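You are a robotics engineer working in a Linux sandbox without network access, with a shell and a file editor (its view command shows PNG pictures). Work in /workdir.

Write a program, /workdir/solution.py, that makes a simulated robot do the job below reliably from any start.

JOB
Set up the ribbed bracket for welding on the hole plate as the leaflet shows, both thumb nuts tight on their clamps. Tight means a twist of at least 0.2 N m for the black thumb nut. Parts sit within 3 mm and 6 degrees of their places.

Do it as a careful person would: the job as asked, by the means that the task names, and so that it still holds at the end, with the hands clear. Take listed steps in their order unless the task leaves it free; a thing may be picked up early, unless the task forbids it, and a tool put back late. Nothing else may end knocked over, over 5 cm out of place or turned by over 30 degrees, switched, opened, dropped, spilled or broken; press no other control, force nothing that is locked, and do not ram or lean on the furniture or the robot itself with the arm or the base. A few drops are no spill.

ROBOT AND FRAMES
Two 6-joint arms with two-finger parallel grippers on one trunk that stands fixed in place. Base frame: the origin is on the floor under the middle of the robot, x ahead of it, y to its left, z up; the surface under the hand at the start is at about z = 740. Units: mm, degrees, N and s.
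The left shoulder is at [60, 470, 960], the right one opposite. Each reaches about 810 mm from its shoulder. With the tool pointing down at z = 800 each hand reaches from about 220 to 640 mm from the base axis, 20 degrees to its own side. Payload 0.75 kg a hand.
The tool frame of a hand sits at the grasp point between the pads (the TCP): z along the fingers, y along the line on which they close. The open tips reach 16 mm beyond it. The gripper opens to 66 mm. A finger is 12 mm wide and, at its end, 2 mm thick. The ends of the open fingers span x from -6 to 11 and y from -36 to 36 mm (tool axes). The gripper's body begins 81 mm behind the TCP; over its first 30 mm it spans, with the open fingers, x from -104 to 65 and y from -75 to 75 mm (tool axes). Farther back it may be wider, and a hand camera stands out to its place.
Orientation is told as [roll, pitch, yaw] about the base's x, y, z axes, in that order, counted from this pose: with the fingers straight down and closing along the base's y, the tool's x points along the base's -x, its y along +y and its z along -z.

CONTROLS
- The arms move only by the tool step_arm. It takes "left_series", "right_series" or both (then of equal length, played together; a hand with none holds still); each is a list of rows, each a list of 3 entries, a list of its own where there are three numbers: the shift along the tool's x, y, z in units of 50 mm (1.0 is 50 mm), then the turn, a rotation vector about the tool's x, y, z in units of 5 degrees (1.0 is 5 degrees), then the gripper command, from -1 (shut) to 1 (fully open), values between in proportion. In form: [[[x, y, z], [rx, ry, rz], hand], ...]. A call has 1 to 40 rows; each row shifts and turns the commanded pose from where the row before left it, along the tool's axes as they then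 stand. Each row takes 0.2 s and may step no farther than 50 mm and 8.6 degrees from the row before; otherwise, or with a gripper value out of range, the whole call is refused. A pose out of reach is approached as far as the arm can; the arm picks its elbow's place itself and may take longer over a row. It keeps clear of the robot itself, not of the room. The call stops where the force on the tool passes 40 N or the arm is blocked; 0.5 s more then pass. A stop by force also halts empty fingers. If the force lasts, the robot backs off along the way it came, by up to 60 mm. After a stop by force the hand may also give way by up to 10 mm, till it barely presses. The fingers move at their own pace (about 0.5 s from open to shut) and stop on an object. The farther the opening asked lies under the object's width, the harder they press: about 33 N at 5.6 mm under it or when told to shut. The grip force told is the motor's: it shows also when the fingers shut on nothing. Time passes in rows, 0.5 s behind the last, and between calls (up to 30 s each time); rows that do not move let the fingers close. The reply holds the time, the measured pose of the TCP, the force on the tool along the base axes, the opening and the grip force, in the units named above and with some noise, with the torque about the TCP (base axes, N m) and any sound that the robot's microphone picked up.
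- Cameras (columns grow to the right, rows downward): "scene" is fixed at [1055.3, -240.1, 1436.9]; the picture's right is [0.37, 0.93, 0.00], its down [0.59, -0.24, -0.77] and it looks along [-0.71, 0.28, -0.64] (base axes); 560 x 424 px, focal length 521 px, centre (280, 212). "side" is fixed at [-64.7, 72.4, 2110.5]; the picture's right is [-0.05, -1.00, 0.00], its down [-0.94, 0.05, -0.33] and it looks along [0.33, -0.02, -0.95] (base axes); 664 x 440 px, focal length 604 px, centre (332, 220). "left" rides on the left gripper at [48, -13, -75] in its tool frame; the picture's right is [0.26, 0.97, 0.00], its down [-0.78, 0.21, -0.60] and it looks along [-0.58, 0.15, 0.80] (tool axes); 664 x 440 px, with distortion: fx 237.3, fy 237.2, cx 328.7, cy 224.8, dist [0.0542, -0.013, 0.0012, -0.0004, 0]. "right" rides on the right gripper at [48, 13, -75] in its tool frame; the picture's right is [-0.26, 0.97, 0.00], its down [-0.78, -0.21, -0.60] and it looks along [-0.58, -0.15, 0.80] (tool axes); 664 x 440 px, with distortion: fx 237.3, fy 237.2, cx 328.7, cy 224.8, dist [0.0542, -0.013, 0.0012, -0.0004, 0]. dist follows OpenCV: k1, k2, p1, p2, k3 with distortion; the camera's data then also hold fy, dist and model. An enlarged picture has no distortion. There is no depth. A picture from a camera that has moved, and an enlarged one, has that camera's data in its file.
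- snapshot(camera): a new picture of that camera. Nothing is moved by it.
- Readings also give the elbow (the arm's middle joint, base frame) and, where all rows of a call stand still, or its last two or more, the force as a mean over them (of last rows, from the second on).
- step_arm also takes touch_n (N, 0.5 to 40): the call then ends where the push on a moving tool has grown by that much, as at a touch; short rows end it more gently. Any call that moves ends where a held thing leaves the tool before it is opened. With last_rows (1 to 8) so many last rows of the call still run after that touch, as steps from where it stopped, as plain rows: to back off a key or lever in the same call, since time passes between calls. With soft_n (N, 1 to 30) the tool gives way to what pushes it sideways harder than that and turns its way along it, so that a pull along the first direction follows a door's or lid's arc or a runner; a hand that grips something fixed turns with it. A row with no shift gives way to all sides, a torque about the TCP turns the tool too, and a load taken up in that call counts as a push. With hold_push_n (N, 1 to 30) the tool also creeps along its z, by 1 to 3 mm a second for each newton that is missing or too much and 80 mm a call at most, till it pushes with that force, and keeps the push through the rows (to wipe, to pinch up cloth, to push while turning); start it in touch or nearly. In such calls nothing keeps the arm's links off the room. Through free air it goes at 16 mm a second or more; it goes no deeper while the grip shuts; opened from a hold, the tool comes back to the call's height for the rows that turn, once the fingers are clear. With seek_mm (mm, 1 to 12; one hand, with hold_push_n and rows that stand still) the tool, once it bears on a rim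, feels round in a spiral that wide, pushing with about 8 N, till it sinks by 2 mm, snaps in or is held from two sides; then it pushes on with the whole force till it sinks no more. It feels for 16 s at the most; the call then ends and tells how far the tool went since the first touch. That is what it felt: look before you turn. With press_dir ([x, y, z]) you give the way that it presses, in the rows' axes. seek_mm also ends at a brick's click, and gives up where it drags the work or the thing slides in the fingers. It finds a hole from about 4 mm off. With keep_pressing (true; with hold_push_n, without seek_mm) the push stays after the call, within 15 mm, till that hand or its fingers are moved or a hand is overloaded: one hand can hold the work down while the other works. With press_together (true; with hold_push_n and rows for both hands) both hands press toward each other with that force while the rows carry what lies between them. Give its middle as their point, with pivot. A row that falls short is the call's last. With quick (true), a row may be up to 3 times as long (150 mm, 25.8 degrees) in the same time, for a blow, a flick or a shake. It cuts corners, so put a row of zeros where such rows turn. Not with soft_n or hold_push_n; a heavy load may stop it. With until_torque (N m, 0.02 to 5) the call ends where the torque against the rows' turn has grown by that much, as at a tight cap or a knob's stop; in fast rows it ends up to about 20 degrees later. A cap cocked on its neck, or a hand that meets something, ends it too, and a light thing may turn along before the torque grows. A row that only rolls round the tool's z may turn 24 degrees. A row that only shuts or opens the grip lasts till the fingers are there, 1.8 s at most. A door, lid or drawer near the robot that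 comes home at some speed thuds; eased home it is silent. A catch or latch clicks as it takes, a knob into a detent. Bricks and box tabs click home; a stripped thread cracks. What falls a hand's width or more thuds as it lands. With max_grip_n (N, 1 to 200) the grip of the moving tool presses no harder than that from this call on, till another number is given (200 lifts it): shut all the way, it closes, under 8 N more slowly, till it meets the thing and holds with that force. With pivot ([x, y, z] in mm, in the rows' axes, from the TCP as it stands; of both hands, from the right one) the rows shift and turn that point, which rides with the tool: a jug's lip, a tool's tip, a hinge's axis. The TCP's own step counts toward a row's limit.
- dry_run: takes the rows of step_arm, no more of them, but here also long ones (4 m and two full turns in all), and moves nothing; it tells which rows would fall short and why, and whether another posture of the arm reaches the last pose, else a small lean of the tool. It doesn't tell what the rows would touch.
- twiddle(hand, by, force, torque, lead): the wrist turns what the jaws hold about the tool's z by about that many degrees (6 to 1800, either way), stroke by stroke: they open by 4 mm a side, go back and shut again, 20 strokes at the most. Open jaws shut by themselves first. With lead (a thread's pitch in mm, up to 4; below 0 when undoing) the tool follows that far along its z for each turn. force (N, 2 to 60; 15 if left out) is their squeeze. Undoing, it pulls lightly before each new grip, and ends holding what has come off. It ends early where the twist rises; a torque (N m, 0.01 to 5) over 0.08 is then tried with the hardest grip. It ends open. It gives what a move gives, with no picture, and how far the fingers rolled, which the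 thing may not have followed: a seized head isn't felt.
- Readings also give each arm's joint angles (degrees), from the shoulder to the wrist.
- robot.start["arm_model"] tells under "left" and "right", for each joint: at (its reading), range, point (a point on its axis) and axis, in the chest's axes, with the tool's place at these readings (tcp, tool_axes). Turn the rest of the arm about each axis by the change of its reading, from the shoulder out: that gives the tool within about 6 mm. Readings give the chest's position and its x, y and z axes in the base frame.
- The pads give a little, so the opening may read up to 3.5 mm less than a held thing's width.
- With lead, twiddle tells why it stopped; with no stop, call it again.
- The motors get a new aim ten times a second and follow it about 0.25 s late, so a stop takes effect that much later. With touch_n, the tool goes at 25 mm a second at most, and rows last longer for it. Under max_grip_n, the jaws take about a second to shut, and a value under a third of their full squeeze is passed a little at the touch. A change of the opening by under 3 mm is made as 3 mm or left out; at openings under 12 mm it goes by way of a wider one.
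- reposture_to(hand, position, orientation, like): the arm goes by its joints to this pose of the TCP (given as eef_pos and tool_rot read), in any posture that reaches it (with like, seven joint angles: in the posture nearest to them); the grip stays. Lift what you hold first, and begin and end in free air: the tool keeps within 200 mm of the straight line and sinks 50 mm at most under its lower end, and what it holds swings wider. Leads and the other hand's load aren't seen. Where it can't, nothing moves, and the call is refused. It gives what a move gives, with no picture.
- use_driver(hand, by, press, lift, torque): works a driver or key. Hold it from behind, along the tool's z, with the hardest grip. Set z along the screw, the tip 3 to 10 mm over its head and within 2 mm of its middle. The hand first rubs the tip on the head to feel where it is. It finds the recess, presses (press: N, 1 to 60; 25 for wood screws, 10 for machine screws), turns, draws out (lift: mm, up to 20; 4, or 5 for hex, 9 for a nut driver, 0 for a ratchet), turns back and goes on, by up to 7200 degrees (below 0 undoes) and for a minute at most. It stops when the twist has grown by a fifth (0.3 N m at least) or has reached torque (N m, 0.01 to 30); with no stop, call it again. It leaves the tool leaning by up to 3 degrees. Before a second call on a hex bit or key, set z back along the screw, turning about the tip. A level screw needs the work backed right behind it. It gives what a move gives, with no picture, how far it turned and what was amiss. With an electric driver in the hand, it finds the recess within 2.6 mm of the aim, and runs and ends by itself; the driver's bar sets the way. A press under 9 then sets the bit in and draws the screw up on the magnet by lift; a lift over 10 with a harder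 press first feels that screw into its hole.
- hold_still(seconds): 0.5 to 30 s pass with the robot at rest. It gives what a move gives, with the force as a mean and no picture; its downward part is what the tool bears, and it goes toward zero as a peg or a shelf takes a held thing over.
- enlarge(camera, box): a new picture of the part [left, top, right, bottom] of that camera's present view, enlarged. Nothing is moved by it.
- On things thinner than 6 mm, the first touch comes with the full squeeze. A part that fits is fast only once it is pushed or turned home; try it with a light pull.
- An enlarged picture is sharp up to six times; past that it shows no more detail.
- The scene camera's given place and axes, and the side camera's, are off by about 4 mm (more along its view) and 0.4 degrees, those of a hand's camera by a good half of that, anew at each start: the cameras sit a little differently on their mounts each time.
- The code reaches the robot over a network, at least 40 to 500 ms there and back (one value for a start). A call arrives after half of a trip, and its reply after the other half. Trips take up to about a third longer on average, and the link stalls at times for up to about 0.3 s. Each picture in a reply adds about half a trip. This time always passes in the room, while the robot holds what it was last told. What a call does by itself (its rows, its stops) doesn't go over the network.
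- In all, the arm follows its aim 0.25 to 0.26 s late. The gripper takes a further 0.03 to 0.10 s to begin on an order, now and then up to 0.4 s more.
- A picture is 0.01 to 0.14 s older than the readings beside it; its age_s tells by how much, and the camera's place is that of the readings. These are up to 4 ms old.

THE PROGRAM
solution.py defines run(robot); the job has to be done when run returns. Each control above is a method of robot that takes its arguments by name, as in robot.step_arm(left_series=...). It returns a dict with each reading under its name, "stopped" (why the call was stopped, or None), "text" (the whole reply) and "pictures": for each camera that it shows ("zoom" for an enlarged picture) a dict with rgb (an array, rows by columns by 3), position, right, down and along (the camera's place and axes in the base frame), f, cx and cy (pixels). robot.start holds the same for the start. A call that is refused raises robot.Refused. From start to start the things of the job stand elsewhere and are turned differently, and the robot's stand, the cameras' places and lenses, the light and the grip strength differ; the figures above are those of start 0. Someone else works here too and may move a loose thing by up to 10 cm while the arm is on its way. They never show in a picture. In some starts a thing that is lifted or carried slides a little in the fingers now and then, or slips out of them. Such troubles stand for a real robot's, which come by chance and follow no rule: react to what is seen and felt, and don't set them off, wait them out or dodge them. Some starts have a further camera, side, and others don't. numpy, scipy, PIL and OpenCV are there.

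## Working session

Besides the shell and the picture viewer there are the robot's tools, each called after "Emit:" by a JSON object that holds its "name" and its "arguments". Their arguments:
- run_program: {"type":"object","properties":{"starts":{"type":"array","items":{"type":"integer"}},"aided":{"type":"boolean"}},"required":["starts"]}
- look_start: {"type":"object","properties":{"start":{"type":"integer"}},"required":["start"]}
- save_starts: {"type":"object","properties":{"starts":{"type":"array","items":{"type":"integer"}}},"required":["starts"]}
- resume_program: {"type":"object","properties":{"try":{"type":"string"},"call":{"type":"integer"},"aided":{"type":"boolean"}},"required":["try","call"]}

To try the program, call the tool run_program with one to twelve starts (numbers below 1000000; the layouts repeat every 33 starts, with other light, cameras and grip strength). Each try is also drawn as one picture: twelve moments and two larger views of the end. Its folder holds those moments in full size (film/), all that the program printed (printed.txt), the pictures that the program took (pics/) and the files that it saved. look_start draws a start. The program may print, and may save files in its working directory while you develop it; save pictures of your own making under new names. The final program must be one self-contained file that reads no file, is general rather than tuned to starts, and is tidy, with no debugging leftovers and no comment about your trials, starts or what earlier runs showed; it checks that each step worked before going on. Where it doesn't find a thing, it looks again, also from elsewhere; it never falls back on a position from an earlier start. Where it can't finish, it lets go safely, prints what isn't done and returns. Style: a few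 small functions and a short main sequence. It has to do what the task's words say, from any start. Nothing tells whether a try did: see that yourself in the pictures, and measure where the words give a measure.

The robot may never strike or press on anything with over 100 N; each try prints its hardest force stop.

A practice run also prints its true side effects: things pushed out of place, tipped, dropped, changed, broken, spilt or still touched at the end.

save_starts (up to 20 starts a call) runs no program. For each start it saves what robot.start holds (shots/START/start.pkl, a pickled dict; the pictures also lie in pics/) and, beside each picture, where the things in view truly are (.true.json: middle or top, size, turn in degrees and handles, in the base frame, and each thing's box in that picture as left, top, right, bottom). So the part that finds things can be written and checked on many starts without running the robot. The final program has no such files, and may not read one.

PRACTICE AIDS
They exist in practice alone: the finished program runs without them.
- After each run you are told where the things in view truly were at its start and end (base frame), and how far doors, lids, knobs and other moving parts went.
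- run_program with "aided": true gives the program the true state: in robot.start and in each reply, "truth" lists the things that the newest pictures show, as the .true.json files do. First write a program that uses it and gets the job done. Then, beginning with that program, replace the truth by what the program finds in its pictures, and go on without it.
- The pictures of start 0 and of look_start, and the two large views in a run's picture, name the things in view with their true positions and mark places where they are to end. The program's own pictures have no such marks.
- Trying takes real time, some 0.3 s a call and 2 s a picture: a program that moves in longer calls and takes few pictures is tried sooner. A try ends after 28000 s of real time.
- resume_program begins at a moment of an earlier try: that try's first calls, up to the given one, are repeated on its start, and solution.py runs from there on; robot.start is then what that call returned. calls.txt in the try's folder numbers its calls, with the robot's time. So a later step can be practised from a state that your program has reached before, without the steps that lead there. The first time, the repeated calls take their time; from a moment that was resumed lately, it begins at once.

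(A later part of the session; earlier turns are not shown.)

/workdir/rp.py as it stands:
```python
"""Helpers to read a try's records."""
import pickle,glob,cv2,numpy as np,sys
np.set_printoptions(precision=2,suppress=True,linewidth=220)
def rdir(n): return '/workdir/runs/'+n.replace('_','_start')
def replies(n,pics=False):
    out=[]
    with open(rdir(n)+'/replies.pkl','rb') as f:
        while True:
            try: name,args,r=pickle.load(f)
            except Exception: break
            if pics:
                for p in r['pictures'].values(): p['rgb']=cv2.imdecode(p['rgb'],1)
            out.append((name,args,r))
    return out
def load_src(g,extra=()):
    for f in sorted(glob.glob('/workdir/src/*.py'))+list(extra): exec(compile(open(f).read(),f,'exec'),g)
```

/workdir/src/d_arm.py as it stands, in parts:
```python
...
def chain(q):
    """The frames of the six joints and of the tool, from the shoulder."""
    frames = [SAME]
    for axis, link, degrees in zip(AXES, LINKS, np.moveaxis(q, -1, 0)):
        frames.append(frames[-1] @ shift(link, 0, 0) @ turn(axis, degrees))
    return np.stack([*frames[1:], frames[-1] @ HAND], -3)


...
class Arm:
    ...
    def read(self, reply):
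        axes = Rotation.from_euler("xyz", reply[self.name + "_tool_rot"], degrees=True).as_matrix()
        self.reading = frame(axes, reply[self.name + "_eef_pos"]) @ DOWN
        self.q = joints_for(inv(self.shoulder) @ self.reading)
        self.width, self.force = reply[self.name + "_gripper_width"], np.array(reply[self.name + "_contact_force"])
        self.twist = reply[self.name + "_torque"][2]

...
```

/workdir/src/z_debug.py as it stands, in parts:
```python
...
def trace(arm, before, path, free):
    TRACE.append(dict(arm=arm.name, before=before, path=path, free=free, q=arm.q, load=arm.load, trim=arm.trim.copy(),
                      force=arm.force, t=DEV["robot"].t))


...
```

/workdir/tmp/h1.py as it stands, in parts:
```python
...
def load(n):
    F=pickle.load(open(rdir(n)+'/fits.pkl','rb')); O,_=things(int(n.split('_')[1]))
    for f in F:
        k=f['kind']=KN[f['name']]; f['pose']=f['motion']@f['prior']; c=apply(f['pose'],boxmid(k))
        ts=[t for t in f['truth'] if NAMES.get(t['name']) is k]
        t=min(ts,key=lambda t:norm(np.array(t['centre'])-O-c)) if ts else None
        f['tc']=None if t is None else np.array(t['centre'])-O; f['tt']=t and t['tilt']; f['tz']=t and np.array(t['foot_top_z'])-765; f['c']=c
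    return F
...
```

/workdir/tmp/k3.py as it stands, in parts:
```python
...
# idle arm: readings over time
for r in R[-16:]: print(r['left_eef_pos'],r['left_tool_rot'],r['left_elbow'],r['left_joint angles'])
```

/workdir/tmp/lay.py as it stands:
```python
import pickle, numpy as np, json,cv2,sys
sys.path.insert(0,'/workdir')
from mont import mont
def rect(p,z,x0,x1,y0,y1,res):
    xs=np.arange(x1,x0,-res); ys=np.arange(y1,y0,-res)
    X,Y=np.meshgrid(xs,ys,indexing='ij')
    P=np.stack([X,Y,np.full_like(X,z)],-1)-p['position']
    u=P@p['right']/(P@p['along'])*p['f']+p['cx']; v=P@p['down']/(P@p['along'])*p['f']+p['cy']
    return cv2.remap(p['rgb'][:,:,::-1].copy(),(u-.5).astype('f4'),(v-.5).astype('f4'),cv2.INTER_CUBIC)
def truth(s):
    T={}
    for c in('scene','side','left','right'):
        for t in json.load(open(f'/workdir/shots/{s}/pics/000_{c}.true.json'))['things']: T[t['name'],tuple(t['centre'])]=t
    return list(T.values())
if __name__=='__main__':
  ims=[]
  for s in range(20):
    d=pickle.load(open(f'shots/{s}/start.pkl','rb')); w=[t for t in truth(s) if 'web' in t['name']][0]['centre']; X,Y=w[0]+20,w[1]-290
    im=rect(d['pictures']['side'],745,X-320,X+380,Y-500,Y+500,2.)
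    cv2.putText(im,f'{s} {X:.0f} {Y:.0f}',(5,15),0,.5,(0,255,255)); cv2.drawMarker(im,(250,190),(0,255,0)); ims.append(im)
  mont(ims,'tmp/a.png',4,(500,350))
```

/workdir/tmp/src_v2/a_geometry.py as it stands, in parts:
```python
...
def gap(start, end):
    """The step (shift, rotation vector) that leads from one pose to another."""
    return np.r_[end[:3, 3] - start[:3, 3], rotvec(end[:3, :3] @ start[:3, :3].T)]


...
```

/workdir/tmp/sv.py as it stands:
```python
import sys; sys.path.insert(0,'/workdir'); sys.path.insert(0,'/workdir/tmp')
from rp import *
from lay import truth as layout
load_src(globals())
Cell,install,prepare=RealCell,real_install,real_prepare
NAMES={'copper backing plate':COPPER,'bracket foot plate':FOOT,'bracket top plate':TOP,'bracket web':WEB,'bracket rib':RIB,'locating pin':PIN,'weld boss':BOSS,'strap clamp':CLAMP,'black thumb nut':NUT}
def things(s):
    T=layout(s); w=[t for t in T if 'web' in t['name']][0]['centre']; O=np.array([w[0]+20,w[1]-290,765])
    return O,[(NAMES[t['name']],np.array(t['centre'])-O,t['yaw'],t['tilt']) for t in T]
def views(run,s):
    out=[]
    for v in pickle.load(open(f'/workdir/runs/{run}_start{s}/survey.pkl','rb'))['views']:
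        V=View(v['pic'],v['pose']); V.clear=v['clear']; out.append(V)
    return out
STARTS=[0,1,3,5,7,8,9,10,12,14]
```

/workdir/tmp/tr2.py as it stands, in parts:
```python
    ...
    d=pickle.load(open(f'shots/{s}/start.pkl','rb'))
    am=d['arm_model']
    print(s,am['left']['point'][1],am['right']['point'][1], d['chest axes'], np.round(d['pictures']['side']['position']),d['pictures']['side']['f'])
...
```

```bash
cd /workdir; export OMP_NUM_THREADS=1; cat > tmp/w7.py <<'E'
exec(open('/workdir/tmp/sv.py').read())
n,a=sys.argv[1:3]
for t in pickle.load(open(rdir(n)+'/trace.pkl','rb')):
    if t['arm']==a and float(sys.argv[3])<t['t']<float(sys.argv[4]):
        want,got=chain(t['path'][-1]+t['trim'])[6],chain(t['q'])[6]; g=gap(want,got)
        print(f"{t['t']:.0f} {'F' if t['free'] else 'c'} n{len(t['path']):2d}",'q',t['q'].round(0),'drift',g[:3].round(1),g[3:].round(1),'F',t['force'].round(0))
E
python3 tmp/w7.py 024_9 left 620 900; python3 - <<'E'
from rp import *
R=replies('024_9')
for i in (350,352,353,354): print(i,R[i][0],len(R[i][1].get('left_series',[])),R[i][2]['text'].split('right_elbow')[-1][:500], R[i][2]['left_joint angles'])
print(R[0][2]['arm_model']['left'])
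E
```

```text
624 F n18 q [-61. -38.  65.  -3.  62. -62.] drift [-0.1 -0.9  0.7] [ 0.   0.5 -0. ] F [-5.  8.  5.]
626 F n 5 q [-61. -36.  66.  -4.  59. -62.] drift [-1.8 -1.7  0.6] [-0.1  0.5  0.1] F [ 1. -2.  4.]
627 F n 1 q [-61. -36.  66.  -3.  59. -62.] drift [-0.9 -1.  -0. ] [0.  0.3 0. ] F [-6.  9.  3.]
629 c n 4 q [-61. -34.  66.  -3.  57. -62.] drift [-1.4 -0.5  0.5] [0.1 0.4 0.1] F [0. 1. 4.]
633 c n 7 q [-61. -40.  64.  -3.  65. -62.] drift [-0.6 -1.6  0.2] [-0.1  0.4  0.1] F [ 1. -2. -7.]
636 F n 4 q [-61. -39.  65.  -3.  62. -62.] drift [-0.9 -1.3  1.3] [-0.2  0.4 -0.1] F [ 0. -2.  5.]
638 c n 4 q [-61. -40.  65.  -3.  64. -62.] drift [-0.8 -1.   1.2] [-0.3  0.3 -0. ] F [ 1. -3. -7.]
641 F n 9 q [-48. -48.  52. -23.  90. -79.] drift [ 1.9 -0.1  0.1] [-0.2 -0.  -0.2] F [ 2. -3. -7.]
644 F n10 q [-73. -59.  69.   8.  76. -78.] drift [ 0.4 -1.4  1.8] [-0.   0.5 -0.1] F [  5. -15.   1.]
647 F n10 q [-38. -67.  90. -36.  66. -27.] drift [0.9 0.4 0.4] [0.2 0.3 0.2] F [11. -8. -1.]
656 F n30 q [-62. -47.  82.  -9.  57. 120.] drift [-0.2  0.5 -0.1] [-0.   0.5  0. ] F [-2.  3.  3.]
658 F n 5 q [-62. -44.  82.  -9.  53. 119.] drift [ 0.1 -1.5  2. ] [-0.2  0.3  0.3] F [-1.  4.  4.]
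659 F n 1 q [-62. -44.  82.  -9.  53. 120.] drift [ 0.1 -0.9  1.4] [-0.3  0.4 -0.1] F [ 0. -2.  4.]
661 c n 4 q [-62. -42.  82.  -9.  52. 120.] drift [-0.3 -0.9  1.5] [-0.1  0.5 -0. ] F [-1.  3.  4.]
664 c n 6 q [-62. -46.  82.  -8.  56. 119.] drift [ 0.2 -0.6  1.1] [-0.   0.4  0.1] F [ 0. -1. -8.]
668 F n16 q [-33. -48.  78.  -9.  58.  74.] drift [ 0.4 -0.8 -0.5] [ 0.   0.5 -0.1] F [-7.  4.  3.]
670 F n 3 q [-33. -47.  79. -10.  56.  74.] drift [-0.1 -1.2 -0.7] [-0.2  0.6 -0.1] F [ 2. -2.  4.]
671 F n 1 q [-33. -47.  79. -10.  56.  74.] drift [-0.2 -1.  -1.1] [-0.2  0.6  0.2] F [13. -8. -5.]
672 F n 1 q [-33. -47.  79.  -9.  56.  73.] drift [-0.7  0.8 -1.3] [-0.   0.8  0.1] F [ 1. -1. -7.]
673 F n 1 q [-33. -47.  79.  -9.  56.  73.] drift [-0.4 -0.7 -1.1] [-0.2  0.5  0.1] F [ 3. -1. -5.]
675 c n 5 q [-33. -47.  80.  -8.  55.  73.] drift [-0.2 -0.2  4.9] [-0.1  0.4  0.1] F [-1.  1. 16.]
679 c n15 q [-34. -43.  73.  -5.  64. 164.] drift [ 0.  -0.4  0.5] [-0.2  0.4  0.3] F [-10.   8.   6.]
691 c n46 q [ -35.  -43.   73.   -2.   64. -163.] drift [-0.7 -1.4 -0.7] [-0.2  0.5  0.1] F [-11.   8.   0.]
703 c n46 q [-34. -43.  73.  -5.  64. 164.] drift [ 0.3 -0.3 -1. ] [-0.1  0.6  0.4] F [-10.   8.   4.]
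716 c n46 q [ -35.  -43.   73.   -2.   64. -163.] drift [ 0.1 -2.2 -1.7] [-0.3  0.6 -0.1] F [-3.  1.  2.]
727 c n46 q [-34. -43.  73.  -5.  64. 164.] drift [ 0.9 -0.6 -2.3] [0.1 0.6 0.3] F [-9.  6.  3.]
740 c n46 q [ -35.  -43.   73.   -2.   64. -163.] drift [ 0.4 -1.6 -2.2] [-0.1  0.6  0.1] F [-11.   8.   2.]
751 c n46 q [-34. -43.  73.  -5.  64. 164.] drift [ 1.1 -0.5 -3. ] [0.1 0.6 0.6] F [-10.   7.   4.]
764 c n46 q [ -35.  -43.   73.   -2.   64. -163.] drift [ 1.3 -2.  -2.7] [-0.2  0.4  0.4] F [-9.  6.  2.]
775 c n46 q [-34. -42.  73.  -5.  64. 164.] drift [ 1.8 -1.  -3.4] [0.1 0.6 0.7] F [-11.   9.   4.]
788 c n46 q [ -35.  -42.   73.   -2.   64. -163.] drift [ 1.  -2.7 -3.4] [-0.2  0.6  0.3] F [-11.   7.   2.]
800 c n46 q [-34. -42.  73.  -5.  64. 164.] drift [ 2.1 -1.1 -4.4] [0.2 0.6 0.9] F [-7.  5.  5.]
812 c n46 q [ -35.  -42.   73.   -2.   64. -163.] drift [ 2.5 -3.1 -4.1] [-0.3  0.6  0.4] F [ 1. -1.  3.]
824 c n46 q [-34. -42.  72.  -5.  62. 163.] drift [ 9.4 -3.  -6.4] [-0.5 -0.5  2.1] F [ 1. -0.  0.]
828 c n 6 q [-34. -45.  69.  -5.  68. 162.] drift [ 2.3 -2.4 -5.4] [-0.2  0.5  0.5] F [ 1. -1. -8.]
838 F n43 q [ -16.  -62.  102.   -3.   50. -107.] drift [ 0.9 -2.9 -3.7] [-0.1  0.4  0.4] F [10. -4. -3.]
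840 F n 3 q [ -16.  -61.  102.   -3.   48. -107.] drift [ 0.6 -2.9 -4.3] [-0.   0.8  0.6] F [2. 0. 6.]
842 c n 6 q [ -15.  -57.  104.   -3.   42. -107.] drift [ 0.6 -2.5 -4.3] [-0.2  0.7  0.5] F [2. 0. 4.]
845 c n 6 q [ -15.  -61.  103.   -3.   47. -107.] drift [ 0.8 -1.9 -4.6] [-0.   0.3  0.6] F [  1.  -1. -10.]
852 F n32 q [-45. -30.  44.  -3.  76.  43.] drift [ 4.4 -1.8 -3.1] [-0.1  0.5  0.7] F [ 0. -0.  3.]
854 F n 4 q [-45. -30.  47.  -3.  73.  43.] drift [ 5.1 -2.1 -3.7] [-0.2  0.2  0.7] F [ 18. -18.  -6.]
855 F n 1 q [-45. -31.  47.  -3.  74.  43.] drift [ 4.  -0.8 -4.4] [-0.1  0.6  0.6] F [ 16. -15.  -6.]
856 F n 1 q [-45. -31.  47.  -3.  73.  43.] drift [ 4.  -1.6 -4. ] [-0.3  0.4  0.8] F [ 7. -5. -4.]
858 F n 1 q [-46. -30.  46.  -3.  74.  43.] drift [ 3.8 -1.7 -3.7] [-0.2  0.5  0.4] F [-11.  11.   1.]
858 F n 1 q [-46. -30.  46.  -3.  74.  43.] drift [ 3.1 -1.3 -3.4] [-0.1  0.6  0.5] F [-2.  3. -5.]
860 c n 5 q [-46. -29.  47.  -3.  73.  42.] drift [ 3.8 -2.4 -0.8] [-0.2  0.5  0.5] F [-1.  1.  7.]
864 c n 6 q [-46. -32.  43.  -3.  79.  42.] drift [ 4.  -2.1 -5.4] [-0.1  0.6  0.8] F [ 2. -2. -8.]
870 F n17 q [-19. -35.  55.  -7.  84. -19.] drift [ 1.5 -2.  -5. ] [-0.1  0.5  0.3] F [1. 0. 5.]
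872 F n 5 q [-18. -32.  54.  -7.  82. -19.] drift [ 1.1 -1.9 -5.6] [0.2 0.6 0.6] F [-14.   5.   2.]
873 F n 1 q [-18. -32.  54.  -7.  82. -19.] drift [ 1.8 -1.7 -5.6] [-0.   0.5  0.6] F [ 4. -2. -1.]
875 c n 5 q [-18. -30.  55.  -8.  79. -18.] drift [ 1.6 -2.  -5.3] [-0.1  0.4  0.5] F [ 2. -1.  4.]
878 c n 6 q [-18. -33.  54.  -7.  83. -19.] drift [ 2.6 -0.6 -5.9] [0.1 0.5 0.8] F [ 2.  0. -8.]
886 F n31 q [-54. -35.  45.   9.  72. 121.] drift [ 4.2 -2.7 -3.7] [-0.1  0.7  0.5] F [-2.  1.  3.]
887 F n 4 q [-55. -36.  50.  12.  67. 118.] drift [ 4.5 -3.9 -3.4] [-0.3  0.6  0.7] F [ 14. -19.  -3.]
888 F n 1 q [-55. -37.  50.  13.  67. 118.] drift [ 4.2 -3.2 -3.9] [-0.2  0.6  0.7] F [ 14. -19.  -3.]
889 F n 1 q [-55. -37.  50.  13.  68. 118.] drift [ 4.2 -2.8 -3.8] [-0.1  0.7  0.8] F [ 4. -4. -7.]
891 F n 1 q [-55. -37.  51.  14.  66. 117.] drift [ 4.4 -2.7 -3.5] [-0.3  0.5  0.6] F [  9. -11.  -4.]
892 F n 1 q [-55. -37.  51.  14.  66. 117.] drift [ 4.4 -2.7 -3.9] [-0.2  0.6  0.8] F [-9. 13. -0.]
894 c n 5 q [-55. -36.  52.  14.  65. 117.] drift [ 4.  -2.9 -3.6] [-0.3  0.6  0.6] F [ 1. -1.  4.]
895 c n 4 q [-55. -36.  53.  14.  63. 116.] drift [ 3.8 -3.3 -3.6] [-0.3  0.7  0.5] F [ 1. -0.  4.]
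897 c n 4 q [-55. -35.  53.  14.  62. 116.] drift [ 3.9 -3.2 -3.8] [-0.3  0.7  0.4] F [-1.  2.  3.]
898 c n 4 q [-56. -34.  54.  14.  61. 116.] drift [ 3.7 -3.1 -4. ] [-0.2  0.6  0.4] F [ 0. -1.  4.]
900 c n 4 q [-56. -34.  54.  14.  60. 115.] drift [ 3.6 -3.3 -3.8] [-0.2  0.7  0.3] F [ 0. -1.  3.]
350 step_arm 40 : [6.0, -470.0, 1261.0]
left joints allow a turn about the tool's z of: [300.0, -40.0]
chest position: [-0.1, -0.0, 959.8]
chest axes: [[1.0, 0.0, 0.0], [0.0, 1.0, 0.0], [0.0, 0.0, 1.0]] [36.3, 34.3, 0.0, 86.4, -0.9, 62.0, 127.8]
352 step_arm 1 : [6.0, -470.0, 1261.0]
left joints allow a turn about the tool's z of: [330.0, -10.0]
chest position: [-0.1, -0.0, 959.8]
chest axes: [[1.0, 0.0, 0.0], [0.0, 1.0, 0.0], [0.0, 0.0, 1.0]] [35.3, 35.3, 0.0, 84.6, 1.8, 64.4, 163.0]
353 step_arm 40 : [6.0, -470.0, 1261.0]
left joints allow a turn about the tool's z of: [40.0, -300.0]
chest position: [-0.2, -0.0, 959.8]
chest axes: [[1.0, 0.0, 0.0001], [0.0, 1.0, 0.0], [-0.0001, 0.0, 1.0]] [33.4, 34.4, 0.0, 86.5, 7.3, 61.6, -129.7]
354 step_arm 7 : [6.0, -470.0, 1261.0]
left joints allow a turn about the tool's z of: [10.0, -340.0]
chest position: [-0.1, -0.0, 959.8]
chest axes: [[1.0, 0.0, 0.0001], [0.0, 1.0, 0.0], [-0.0001, 0.0, 1.0]] [34.2, 35.5, 0.0, 84.6, 4.9, 64.3, -164.5]
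{'at': [27.93, -17.95, 0.0, 102.87, 0.02, 95.79, 27.88], 'range': [[-175.0, 175.0], [-104.0, 70.0], [0.0, 0.0], [2.0, 178.0], [-175.0, 175.0], [-105.0, 126.0], [-175.0, 175.0]], 'point': [[60.0, 470.0, -48.0], [60.0, 470.0, 0.0], [60.0, 470.0, 0.0], [28.3, 486.8, 303.7], [204.4, 393.5, 321.5], [292.4, 346.8, 330.3], [291.2, 347.4, 225.6]], 'axis': [[0.0, 0.0, -1.0], [0.4684, 0.8835, 0.0], [0.0, 0.0, 0.0], [0.4684, 0.8835, 0.0], [-0.8801, 0.4665, -0.0887], [0.4684, 0.8835, -0.0003], [0.0109, -0.0054, 0.9999]], 'slides': [False, False, False, False, False, False, False], 'tcp': [290.3, 347.9, 130.6], 'tool_axes': [[-0.9999, 0.0, 0.0101], [0.0, 1.0, 0.0054], [-0.0101, 0.0054, -0.9999]]}
```

```bash
cd /workdir && wc -l src/*.py && cat src/a_geometry.py src/b_things.py
```

```text
  212 src/a_geometry.py
  207 src/b_things.py
  213 src/c_vision.py
  282 src/d_arm.py
  210 src/e_cell.py
   90 src/f_find.py
  122 src/g_plan.py
  391 src/h_job.py
  182 src/z_debug.py
 1909 total
"""Sets up the ribbed bracket on the hole plate, as the leaflet shows.

Things are found by laying edge models of them on camera pictures. All poses are 4 x 4 matrices in the station's
frame: origin in the middle of the hole plate's top, x away from the robot, y along the plate, z up; mm and degrees.
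"""
import copy
import itertools

import cv2
import numpy as np
from numpy.linalg import inv, norm
from scipy.spatial import ConvexHull, cKDTree
from scipy.spatial.transform import Rotation

# ---------------------------------------------------------------- poses

UP = np.array([0.0, 0.0, 1.0])
SAME = np.eye(4)


def rot(vector):
    return Rotation.from_rotvec(np.radians(vector)).as_matrix()


def rotvec(matrix):
    return np.degrees(Rotation.from_matrix(matrix).as_rotvec())


def frame(axes=np.eye(3), origin=(0, 0, 0)):
    pose = np.eye(4)
    pose[:3, :3], pose[:3, 3] = axes, origin
    return pose


def shift(*offset):
    return frame(origin=offset)


def turn(axis, degrees):
    """A turn about axis 0, 1 or 2; an array of angles gives an array of turns."""
    radians, i, j = np.radians(degrees), (axis + 1) % 3, (axis + 2) % 3
    pose = np.tile(SAME, (*np.shape(radians), 1, 1))
    pose[..., i, i] = pose[..., j, j] = np.cos(radians)
    pose[..., j, i], pose[..., i, j] = np.sin(radians), -np.sin(radians)
    return pose


def apply(pose, points):
    """The points moved by a pose, or by each of an array of poses."""
    origin = pose[..., None, :3, 3] if pose.ndim > 2 else pose[:3, 3]
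    return np.asarray(points, float) @ np.swapaxes(pose[..., :3, :3], -1, -2) + origin


def unit(vectors):
    return vectors / np.maximum(norm(vectors, axis=-1, keepdims=True), 1e-9)


def motion(step, about=np.zeros(3)):
    """The motion of a step (shift, rotation vector) that turns about the given point."""
    return frame(rot(step[3:]), about + step[:3]) @ shift(*-about)


def gap(start, end):
    """The step (shift, rotation vector) that leads from one pose to another."""
    return np.r_[end[:3, 3] - start[:3, 3], rotvec(end[:3, :3] @ start[:3, :3].T)]


def angle(a, b):
    return np.degrees(np.arccos(np.clip((a * b).sum(-1), -1, 1)))


def ramp(value, start, full):
    """0 up to start, 1 at full, and growing on from there."""
    return np.maximum((value - start) / (full - start), 0)


def doubt(shifts, turns, axes=SAME):
    """A spread: one column for each way in which a pose may be off by one sigma, along and about the given axes."""
    return np.kron(np.eye(2), axes[:3, :3]) * np.r_[np.broadcast_to(shifts, 3), np.broadcast_to(turns, 3)]


# ---------------------------------------------------------------- shapes

def outline(length, width, radius=0.0, x=0.0, y=0.0):
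    """A rectangle with rounded corners, anticlockwise."""
    steps = np.linspace(0, 90, 7) if radius else [45]
    return np.array([(x + sx * (length / 2 - radius) + radius * np.cos(np.radians(90 * k + a)),
                      y + sy * (width / 2 - radius) + radius * np.sin(np.radians(90 * k + a)))
                     for k, (sx, sy) in enumerate([(1, 1), (-1, 1), (-1, -1), (1, -1)]) for a in steps])


def circle(diameter, x=0.0, y=0.0):
    a = np.linspace(0, 2 * np.pi, 40, endpoint=False)
    return np.c_[x + diameter / 2 * np.cos(a), y + diameter / 2 * np.sin(a)]


def side_normals(loop):
    along = unit(np.roll(loop, -1, 0) - loop)
    return np.c_[along[:, 1], -along[:, 0], np.zeros(len(loop))]


def inset(loop, by):
    after = side_normals(loop)[:, :2]
    before = np.roll(after, 1, 0)
    return loop - by * (after + before) / (1 + (after * before).sum(1, keepdims=True))


class Slab:
    """Loops (points, lower chamfer, upper chamfer) extruded from z0 to z1; all but the first are holes."""
    CELL, RIM = 0.2, 8.0

    def __init__(self, loops, z0, z1, place=SAME):
        self.loops = [(p if i == 0 else p[::-1], lo, hi) for i, (p, lo, hi) in enumerate(loops)]
        self.z0, self.z1, self.place = z0, z1, place
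        self.low, self.high = np.r_[loops[0][0].min(0), z0], np.r_[loops[0][0].max(0), z1]
        self.fields = [self.field([inset(p, (lo, 0, hi)[k]) for p, lo, hi in self.loops]) for k in range(3)]

    def field(self, loops):
        size = np.ceil((self.high - self.low + 2 * self.RIM)[:2] / self.CELL).astype(int) + 1
        solid = np.zeros(size[::-1], np.uint8)
        corners = [np.round((p - self.low[:2] + self.RIM) / self.CELL * 16).astype(np.int32) for p in loops]
        cv2.fillPoly(solid, corners, 1, shift=4)
        return (cv2.distanceTransform(1 - solid, cv2.DIST_L2, 5) - cv2.distanceTransform(solid, cv2.DIST_L2, 5)) * self.CELL

    def distance(self, points):
        """Signed distance of points given in the slab's own frame."""
        flat = points[..., :2] - self.low[:2] + self.RIM
        near = np.clip(flat, 0, (np.array(self.fields[0].shape[::-1]) - 1) * self.CELL)
        col, row = np.moveaxis(np.round(near / self.CELL).astype(int), -1, 0)
        lower, middle, upper = (f[row, col] for f in self.fields)
        under, over = self.z0 - points[..., 2], points[..., 2] - self.z1
        return np.maximum.reduce([middle + norm(flat - near, axis=-1), under, over,
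                                  (lower + under) * 0.707, (upper + over) * 0.707])

    def hides(self, points, eye):
        """Which of the points it hides from the eye (both in its own frame)."""
        rays = eye - points + 1e-9
        a, b = (self.low - points) / rays, (self.high - points) / rays
        enter, leave = np.minimum(a, b).max(1).clip(0), np.maximum(a, b).min(1).clip(None, 1)
        hidden = enter < leave
        share = enter[hidden, None] + (leave - enter)[hidden, None] * np.linspace(0.12, 0.995, 14) ** 2
        hidden[hidden] = (self.distance(points[hidden, None] + share[..., None] * rays[hidden, None]) < -0.05).any(1)
        return hidden

    def solid(self):
        """Points that fill it, 2 mm apart at most."""
        axes = [np.linspace(lo + 0.2, hi - 0.2, int((hi - lo) / 2) + 2) for lo, hi in zip(self.low, self.high)]
        points = np.stack(np.meshgrid(*axes), -1).reshape(-1, 3)
        return apply(self.place, points[self.distance(points) < 0.4])

    def edges(self, spacing):
        """Samples of its edges, as rows of: point, tangent, the two faces' normals, 1 for a crease."""
        rows = []
        for loop, lo, hi in self.loops:
            walls = side_normals(loop)
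            for z, chamfer, cap in ((self.z0, lo, -UP), (self.z1, hi, UP)):
                caps, bevels = np.tile(cap, (len(loop), 1)), unit(walls + cap)
                rims = [(0, 0, walls, caps)] if not chamfer else [(chamfer, 0, bevels, caps), (0, chamfer, walls, bevels)]
                for inward, back, first, second in rims:
                    rows.append(rim_samples(inset(loop, inward), z - cap[2] * back, first, second, spacing))
            height = self.z1 - hi - self.z0 - lo
            count = max(1, round(height / spacing))
            for z in self.z0 + lo + height * (np.arange(count) + 0.5) / count:
                before = np.roll(walls, 1, 0)
                rows.append(np.c_[loop, np.full(len(loop), z), np.tile(UP, (len(loop), 1)), walls, before,
                                  (walls * before).sum(1) < 0.85])
        rows = np.vstack(rows)
        axes = [rows[:, k:k + 3] @ self.place[:3, :3].T for k in (3, 6, 9)]
        return np.c_[apply(self.place, rows[:, :3]), *axes, rows[:, 12]]


def rim_samples(loop, z, first, second, spacing):
    sides = np.roll(loop, -1, 0) - loop
    lengths = norm(sides, axis=1)
    ends = np.cumsum(lengths)
    count = max(12, round(ends[-1] / spacing))
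    at = (np.arange(count) + 0.37) * ends[-1] / count
    k = np.searchsorted(ends, at)
    points = loop[k] + unit(sides[k]) * (at - ends[k] + lengths[k])[:, None]
    return np.c_[points, np.full(count, z), unit(sides[k]), np.zeros(count), first[k], second[k], np.ones(count)]


class Shape:
    """A rigid body made of slabs."""

    def __init__(self, *slabs, spacing=1.2):
        self.slabs = slabs
        self.edges = np.vstack([slab.edges(spacing) for slab in slabs])
        self.solid = np.vstack([slab.solid() for slab in slabs])
        self.corners = self.edges[ConvexHull(self.edges[:, :3]).vertices, :3]
        self.middle = self.solid.mean(0)
        self.radius = norm(self.corners - self.middle, axis=1).max()

    def distance(self, points):
        return np.min([slab.distance(apply(inv(slab.place), points)) for slab in self.slabs], axis=0)

    def hides(self, pose, points, eye):
        backs = [inv(pose @ slab.place) for slab in self.slabs]
        return np.any([slab.hides(apply(b, points), apply(b, eye)) for slab, b in zip(self.slabs, backs)], axis=0)


def hull_points(corners, spacing):
    """Points that cover the surface of the corners' convex hull."""
    points = [corners]
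    for a, b, c in corners[ConvexHull(corners).simplices]:
        count = int(norm([a - b, b - c, c - a], axis=1).max() / spacing) + 1
        shares = np.array([(i, j) for i in range(count + 1) for j in range(count + 1 - i)]) / count
        points.append(a + shares @ [b - a, c - a])
    points = np.vstack(points)
    return points[np.unique(np.round(points / spacing), axis=0, return_index=True)[1]]


# ---------------------------------------------------------------- the gripper (tool axes)

TIP = np.array([3.0, 0.0, 16.0])
OPEN = 66.0
FINGER = [(16, -2, 8, 0, 3), (-15, -13.5, 14.5, 3, 16.5), (-34, -21, 19, 4.8, 22), (-43, -26, 28, 5.7, 24),
          (-53, -30, 29, 6.5, 25), (-72, -25, 22, 7, 26)]  # sections: z, x from, x to, y from, y to
BODY = [([(-26, -72), (24, -72), (32, -94), (32, -101), (-36, -101), (-36, -94)], 76),
        ([(-40, -100), (-104, -92), (-116, -118), (-74, -139), (-40, -133)], 25),
        ([(20, -86), (46, -75), (57, -69), (66, -84), (52, -93), (20, -93)], 22),
        ([(-36, -101), (20, -101), (38, -135), (38, -200), (-30, -200)], 32)]  # outlines in x and z, half widths
FINGER_BLOCKS = [(np.array([(x, side * y, z) for z, *span in pair for x in span[:2] for y in span[2:]], float), side)
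                 for pair in zip(FINGER, FINGER[1:]) for side in (-1, 1)]
BLOCKS = FINGER_BLOCKS + [(np.array([(x, y, z) for x, z in loop for y in (-half, half)], float), 0) for loop, half in BODY]
SKIN = np.vstack([np.c_[points, np.full(len(points), side)] for corners, side in BLOCKS
                  for points in [hull_points(corners, np.interp(corners[:, 2].max(), [-100, -30, 16], [18, 10, 4]))]])
SKIN_ROOM = np.minimum((TIP[2] - SKIN[:, 2]) * 0.06, 6)


def gripper_skin(opening):
    """Points on the gripper at an opening, or at each of an array of openings."""
    return SKIN[:, :3] + np.multiply.outer(opening, np.outer(SKIN[:, 3], [0, 0.5, 0]))


HULL = gripper_skin(OPEN)[ConvexHull(gripper_skin(OPEN)).vertices]


class Fingertips:
    """The edges of the open fingertips that the hand's own camera sees; it can be fitted like a Shape."""

    def __init__(self):
        lines = [((7.8, 0, 16), (-1.6, 0, 16), 12), ((-1.6, 0, 16), (-21.9, 5.6, -40), 50), ((7.8, 3.1, 16), (14.2, 16.4, -15), 30)]
        rows = []
        for side, (start, end, count) in itertools.product((-1, 1), lines):
            start, end = ((np.array(p) + [0, OPEN / 2, 0]) * [1, side, 1] for p in (start, end))
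            rows += [np.r_[start + share * (end - start), unit(end - start), UP, -UP, 1] for share in np.linspace(0.08, 0.92, count)]
        self.edges = np.array(rows)

    def hides(self, pose, points, eye):
        return np.zeros(len(points), bool)


# ---------------------------------------------------------------- the station and the parts

TABLE = -25.0
ACROSS = turn(2, 90)
ON_EDGE = turn(0, 90)
DOWN = turn(1, 180)
STUD_HEIGHT = 28.6

HOLE_PLATE = Shape(Slab([(outline(140, 290, 5), 0, 0)] + [(circle(16.3, x, y), 0, 1.05) for x in (-50, 0, 50)
                                                          for y in range(-125, 126, 50) if x or abs(y) < 100], TABLE, 0),
                   *(Slab([(circle(8, 0, y), 0, 1.1)], 0, STUD_HEIGHT) for y in (-125, 125)), spacing=2)
RACK_SLOTS = {"web": [shift(-20, 290, -15.5) @ ACROSS], "rib": [shift(58, 290 + y, -20) for y in (-66, -22, 22, 66)]}
FURNITURE = [(25, 290, 150, 200, 5), (-20, 290, 14, 112, 24), *((58, 290 + y, 58, 14, 22) for y in (-66, -22, 22, 66)),
             (-140, 220, 44, 220, 10), (-150, 35.5, 93, 19, 10), (-15, -265, 300, 16, 10), (-15, -355, 300, 16, 10)]  # x, y, sizes
TABLE_AREA = np.array([(-250, -560), (290, 560)])


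def plate_shape(length, thickness, hole, hole_at, slotted):
    holes = [(circle(hole, x), 0.75, 0.75) for x in (-hole_at, hole_at)]
    slots = [(outline(20.4, 4.4, 0, x), 0.75, 0.75) for x in (-32, 32) if slotted]
    return Shape(Slab([(outline(length, 56, 5), 0, 0), *holes, *slots], 0, thickness), spacing=1.6)


def sheet_shape(half):
    """An upright sheet, 4 mm thick, from the right half of its outline."""
    half = np.array(half, float)
    return Shape(Slab([(np.vstack([half, half[::-1] * [-1, 1]]), 0, 0)], -2, 2, ON_EDGE))


def web_shape():
    tab = [(22, 0), (22, -3.5), (23, -4.5), (41, -4.5), (42, -3.5), (42, 0)]
    slot = [(3.7, 50), (2.3, 48.6), (2.3, 24.7), (-2.3, 24.7), (-2.3, 48.6), (-3.7, 50)]
    return sheet_shape([*tab, (62, 0), (62, 50), *((48 + x, z) for x, z in slot), *((x, 50 - z) for x, z in tab[::-1]),
                        *((16 + x, z) for x, z in slot)])


class Grasp:
    """A way to hold a part: the tool's pose in the part's frame, the width held and what speaks against it."""

    def __init__(self, point, closing, pitch, depth, width, cost):
        self.pose = shift(*point) @ closing @ turn(1, pitch) @ DOWN @ shift(*(depth * UP - TIP))
        self.point, self.width, self.cost = np.array(point, float), width, cost
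        self.opening = min(width + 13, OPEN)

    def slipped(self, pose):
        """The same grasp with the tool in another pose on the part."""
        grasp = copy.copy(self)
        grasp.pose = pose
        return grasp


def pinches(point, width, depth=3.0, closing=SAME, cost=0.0, pitches=range(-180, 180, 10)):
    """Grasps that close along the y of the closing axes, leaning about that line by each of the pitches."""
    return [Grasp(point, closing, pitch, depth, width, cost) for pitch in pitches]


def edge_pinches(point, width, thickness, closing=SAME, cost=0.0):
    """Grasps across a plate from the z side of the closing axes, the fingertips level with its far face or past it."""
    return [Grasp(point, closing, pitch, (thickness / 2 + past - 5 * abs(np.sin(lean))) / np.cos(lean), width, cost + shallow)
            for pitch in range(-55, 56, 5) for lean in [np.radians(pitch)] for past, shallow in ((-0.6, 3), (3, 0.5), (5.5, 0))]


class Kind:
    """What is known of a kind of part.

    turns: its symmetries; rests: the attitudes in which it can lie, the usual one first; entry: the height over its
    place at which it meets its mate; play: the sideways error allowed there; drop: how far it may slide down by itself.
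    """

    def __init__(self, name, shape, mass, tint, turns, rests, grasps, entry, play, drop=0.0, tows=()):
        self.name, self.shape, self.mass, self.tint, self.turns = name, shape, mass, tint, np.array(turns)
        self.entry, self.play, self.drop, self.tows = entry, play, drop, list(tows)
        self.rests = [shift(*-apply(rest, shape.middle)[:2], -apply(rest, shape.corners)[:, 2].min()) @ rest for rest in rests]
        self.grasps = [grasp for grasp in grasps if self.admits(grasp)]

    def admits(self, grasp):
        skin = apply(grasp.pose, gripper_skin(grasp.width + 3))
        return (self.shape.distance(skin) > 0.3 + SKIN_ROOM * (SKIN[:, 3] == 0)).all()


def plate_kind(name, length, thickness, hole, hole_at, mass, tint, entry, play, drop):
    grasps = [grasp for x in (0, -7, 7, -14, 14, -24, 24)
              for grasp in edge_pinches((x, 0, thickness / 2), 56, thickness, cost=(x / 12) ** 2)]
    rim = length / 2 - hole_at - hole / 2
    tows = [grasp for closing in (ACROSS, inv(ACROSS))
            for grasp in edge_pinches((length / 2 - rim / 2, 0, thickness / 2 + 1), rim, thickness - 2, closing)[::3]]
    for grasp in tows:
        grasp.opening = rim + 7
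    return Kind(name, plate_shape(length, thickness, hole, hole_at, tint == "steel"), mass, tint, HALF_TURNS, [SAME], grasps,
                entry, play, drop, tows)


def sheet_grasps(places, spans):
    """Grasps by the faces at the given places, and by the edges (closing axes, width) for a sheet that lies flat."""
    faces = [grasp for x, z in places for grasp in pinches((x, 0, z), 4, 5, cost=abs(x) / 30, pitches=range(-90, 91, 5))]
    return faces + [grasp for closing, width in spans for side in (0, 180)
                    for grasp in edge_pinches((0, 0, 25), width, 4, ON_EDGE @ turn(0, side) @ closing, cost=3)[::3]]


HALF_TURNS = turn(2, [0, 180])
SPINS = turn(2, np.arange(0, 360, 15))
LYING, UPTURNED = turn(1, 90), turn(1, 180)
FLAT = [turn(0, 90)]
FOUR_WAYS = turn(2, [0, 90, 180, 270])

PIN = Kind("locating pin", Shape(Slab([(circle(16), 1.5, 1.5)], 0, 52)), 0.08, "brass",
           [*SPINS, *(shift(0, 0, 52) @ UPTURNED @ SPINS)], [SAME, LYING], pinches((0, 0, 40), 16, 4), 25, 1.4, drop=4)
COPPER = plate_kind("copper plate", 200, 4, 16.5, 75, 0.39, "orange", 27, 1.4, 6)
FOOT = plate_kind("foot plate", 200, 5, 16.5, 75, 0.41, "steel", 23, 1.4, 6)
TOP = plate_kind("top plate", 150, 6, 12.5, 59, 0.37, "steel", 4.5, 0.8, 0)
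CLAMP = Kind("strap clamp", Shape(Slab([(outline(55, 24, 3, 8.5), 0, 0), (circle(8.5), 0.6, 0.6)], 9, 21),
                                  Slab([(outline(8.5, 22, 0, -14.5), 0, 0)], 0, 9)), 0.1, "orange",
             [SAME], [turn(1, 11), turn(0, 90), turn(0, -90), UPTURNED, turn(1, -90)],
             [grasp for k, closing in enumerate(FOUR_WAYS) for grasp in
              (pinches((8.5, 0, 15), 55, 2, closing, cost=3) if k % 2 else pinches((6, 0, 15.5), 24, 3, closing))]
             + [grasp for side in (90, -90) for grasp in pinches((10, 0, 15), 12, 3, turn(0, side), cost=3)],
             STUD_HEIGHT - 9, 1.1)
NUT = Kind("thumb nut", Shape(Slab([(circle(26.8), 0, 0), (circle(8.4), 0, 0.5)], 5, 16),
                              Slab([(circle(18), 0, 0), (circle(8.4), 0.5, 0)], 0, 5)), 0.04, "black",
           SPINS, [SAME, UPTURNED, LYING], pinches((0, 0, 11), 26.8, 3, pitches=range(-180, 180, 5)), STUD_HEIGHT - 21, 0.8)
WEB = Kind("web", web_shape(), 0.19, "steel", HALF_TURNS, FLAT,
           sheet_grasps([(0, 35), (-30, 37), (30, 37)], [(SAME, 50)]), 4.5, 0.8)
RIB = Kind("rib", sheet_shape([(2.3, 25.3), (2.3, 1.4), (3.7, 0), (27, 0), (27, 50)]), 0.08, "steel", HALF_TURNS,
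           FLAT, sheet_grasps([(0, 39), (-13, 39), (13, 39)], [(SAME, 50), (ACROSS, 54), (inv(ACROSS), 54)]), 50, 1.0)
BOSS = Kind("weld boss", Shape(Slab([(circle(22), 0, 0.8), (circle(8), 0, 0.6)], 0, 14),
                               Slab([(circle(12), 1.2, 0), (circle(8), 0.3, 0)], -6, 0)), 0.04, "steel",
            SPINS, [SAME, LYING, UPTURNED], pinches((0, 0, 8), 22, 3, pitches=range(-180, 180, 5)), 6, 1.0)

LEAFLET = [(PIN, [shift(0, y, TABLE) for y in (-75, 75)]),
           (COPPER, [ACROSS]),
           (FOOT, [shift(0, 0, 4) @ ACROSS]),
           (CLAMP, [shift(0, -125, 0) @ ACROSS, shift(0, 125, 0) @ inv(ACROSS)]),
           (NUT, [shift(0, y, 21) for y in (-125, 125)]),
           (WEB, [shift(0, 0, 9) @ ACROSS]),
           (RIB, [shift(0, y, 9) for y in (-48, -16, 16, 48)]),
           (TOP, [shift(0, 0, 59) @ ACROSS]),
           (BOSS, [shift(0, y, 65) for y in (-59, 59)])]


class Part:
    """One part: its pose (None while it is lost), the pose that it was lost from, and the place that it is fitted in."""

    def __init__(self, kind):
        self.kind, self.failures, self.tight = kind, 0, False
        self.pose = self.last_pose = self.place = None

    def lose(self):
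        self.pose, self.last_pose = None, self.pose

    @property
    def body(self):
        return self.kind.shape, self.pose

    @property
    def middle(self):
        return apply(self.pose, self.kind.shape.middle)


class Mishap(Exception):
    """A step did not go as planned."""


class Halt(Mishap):
    """The robot has stopped a move."""
```

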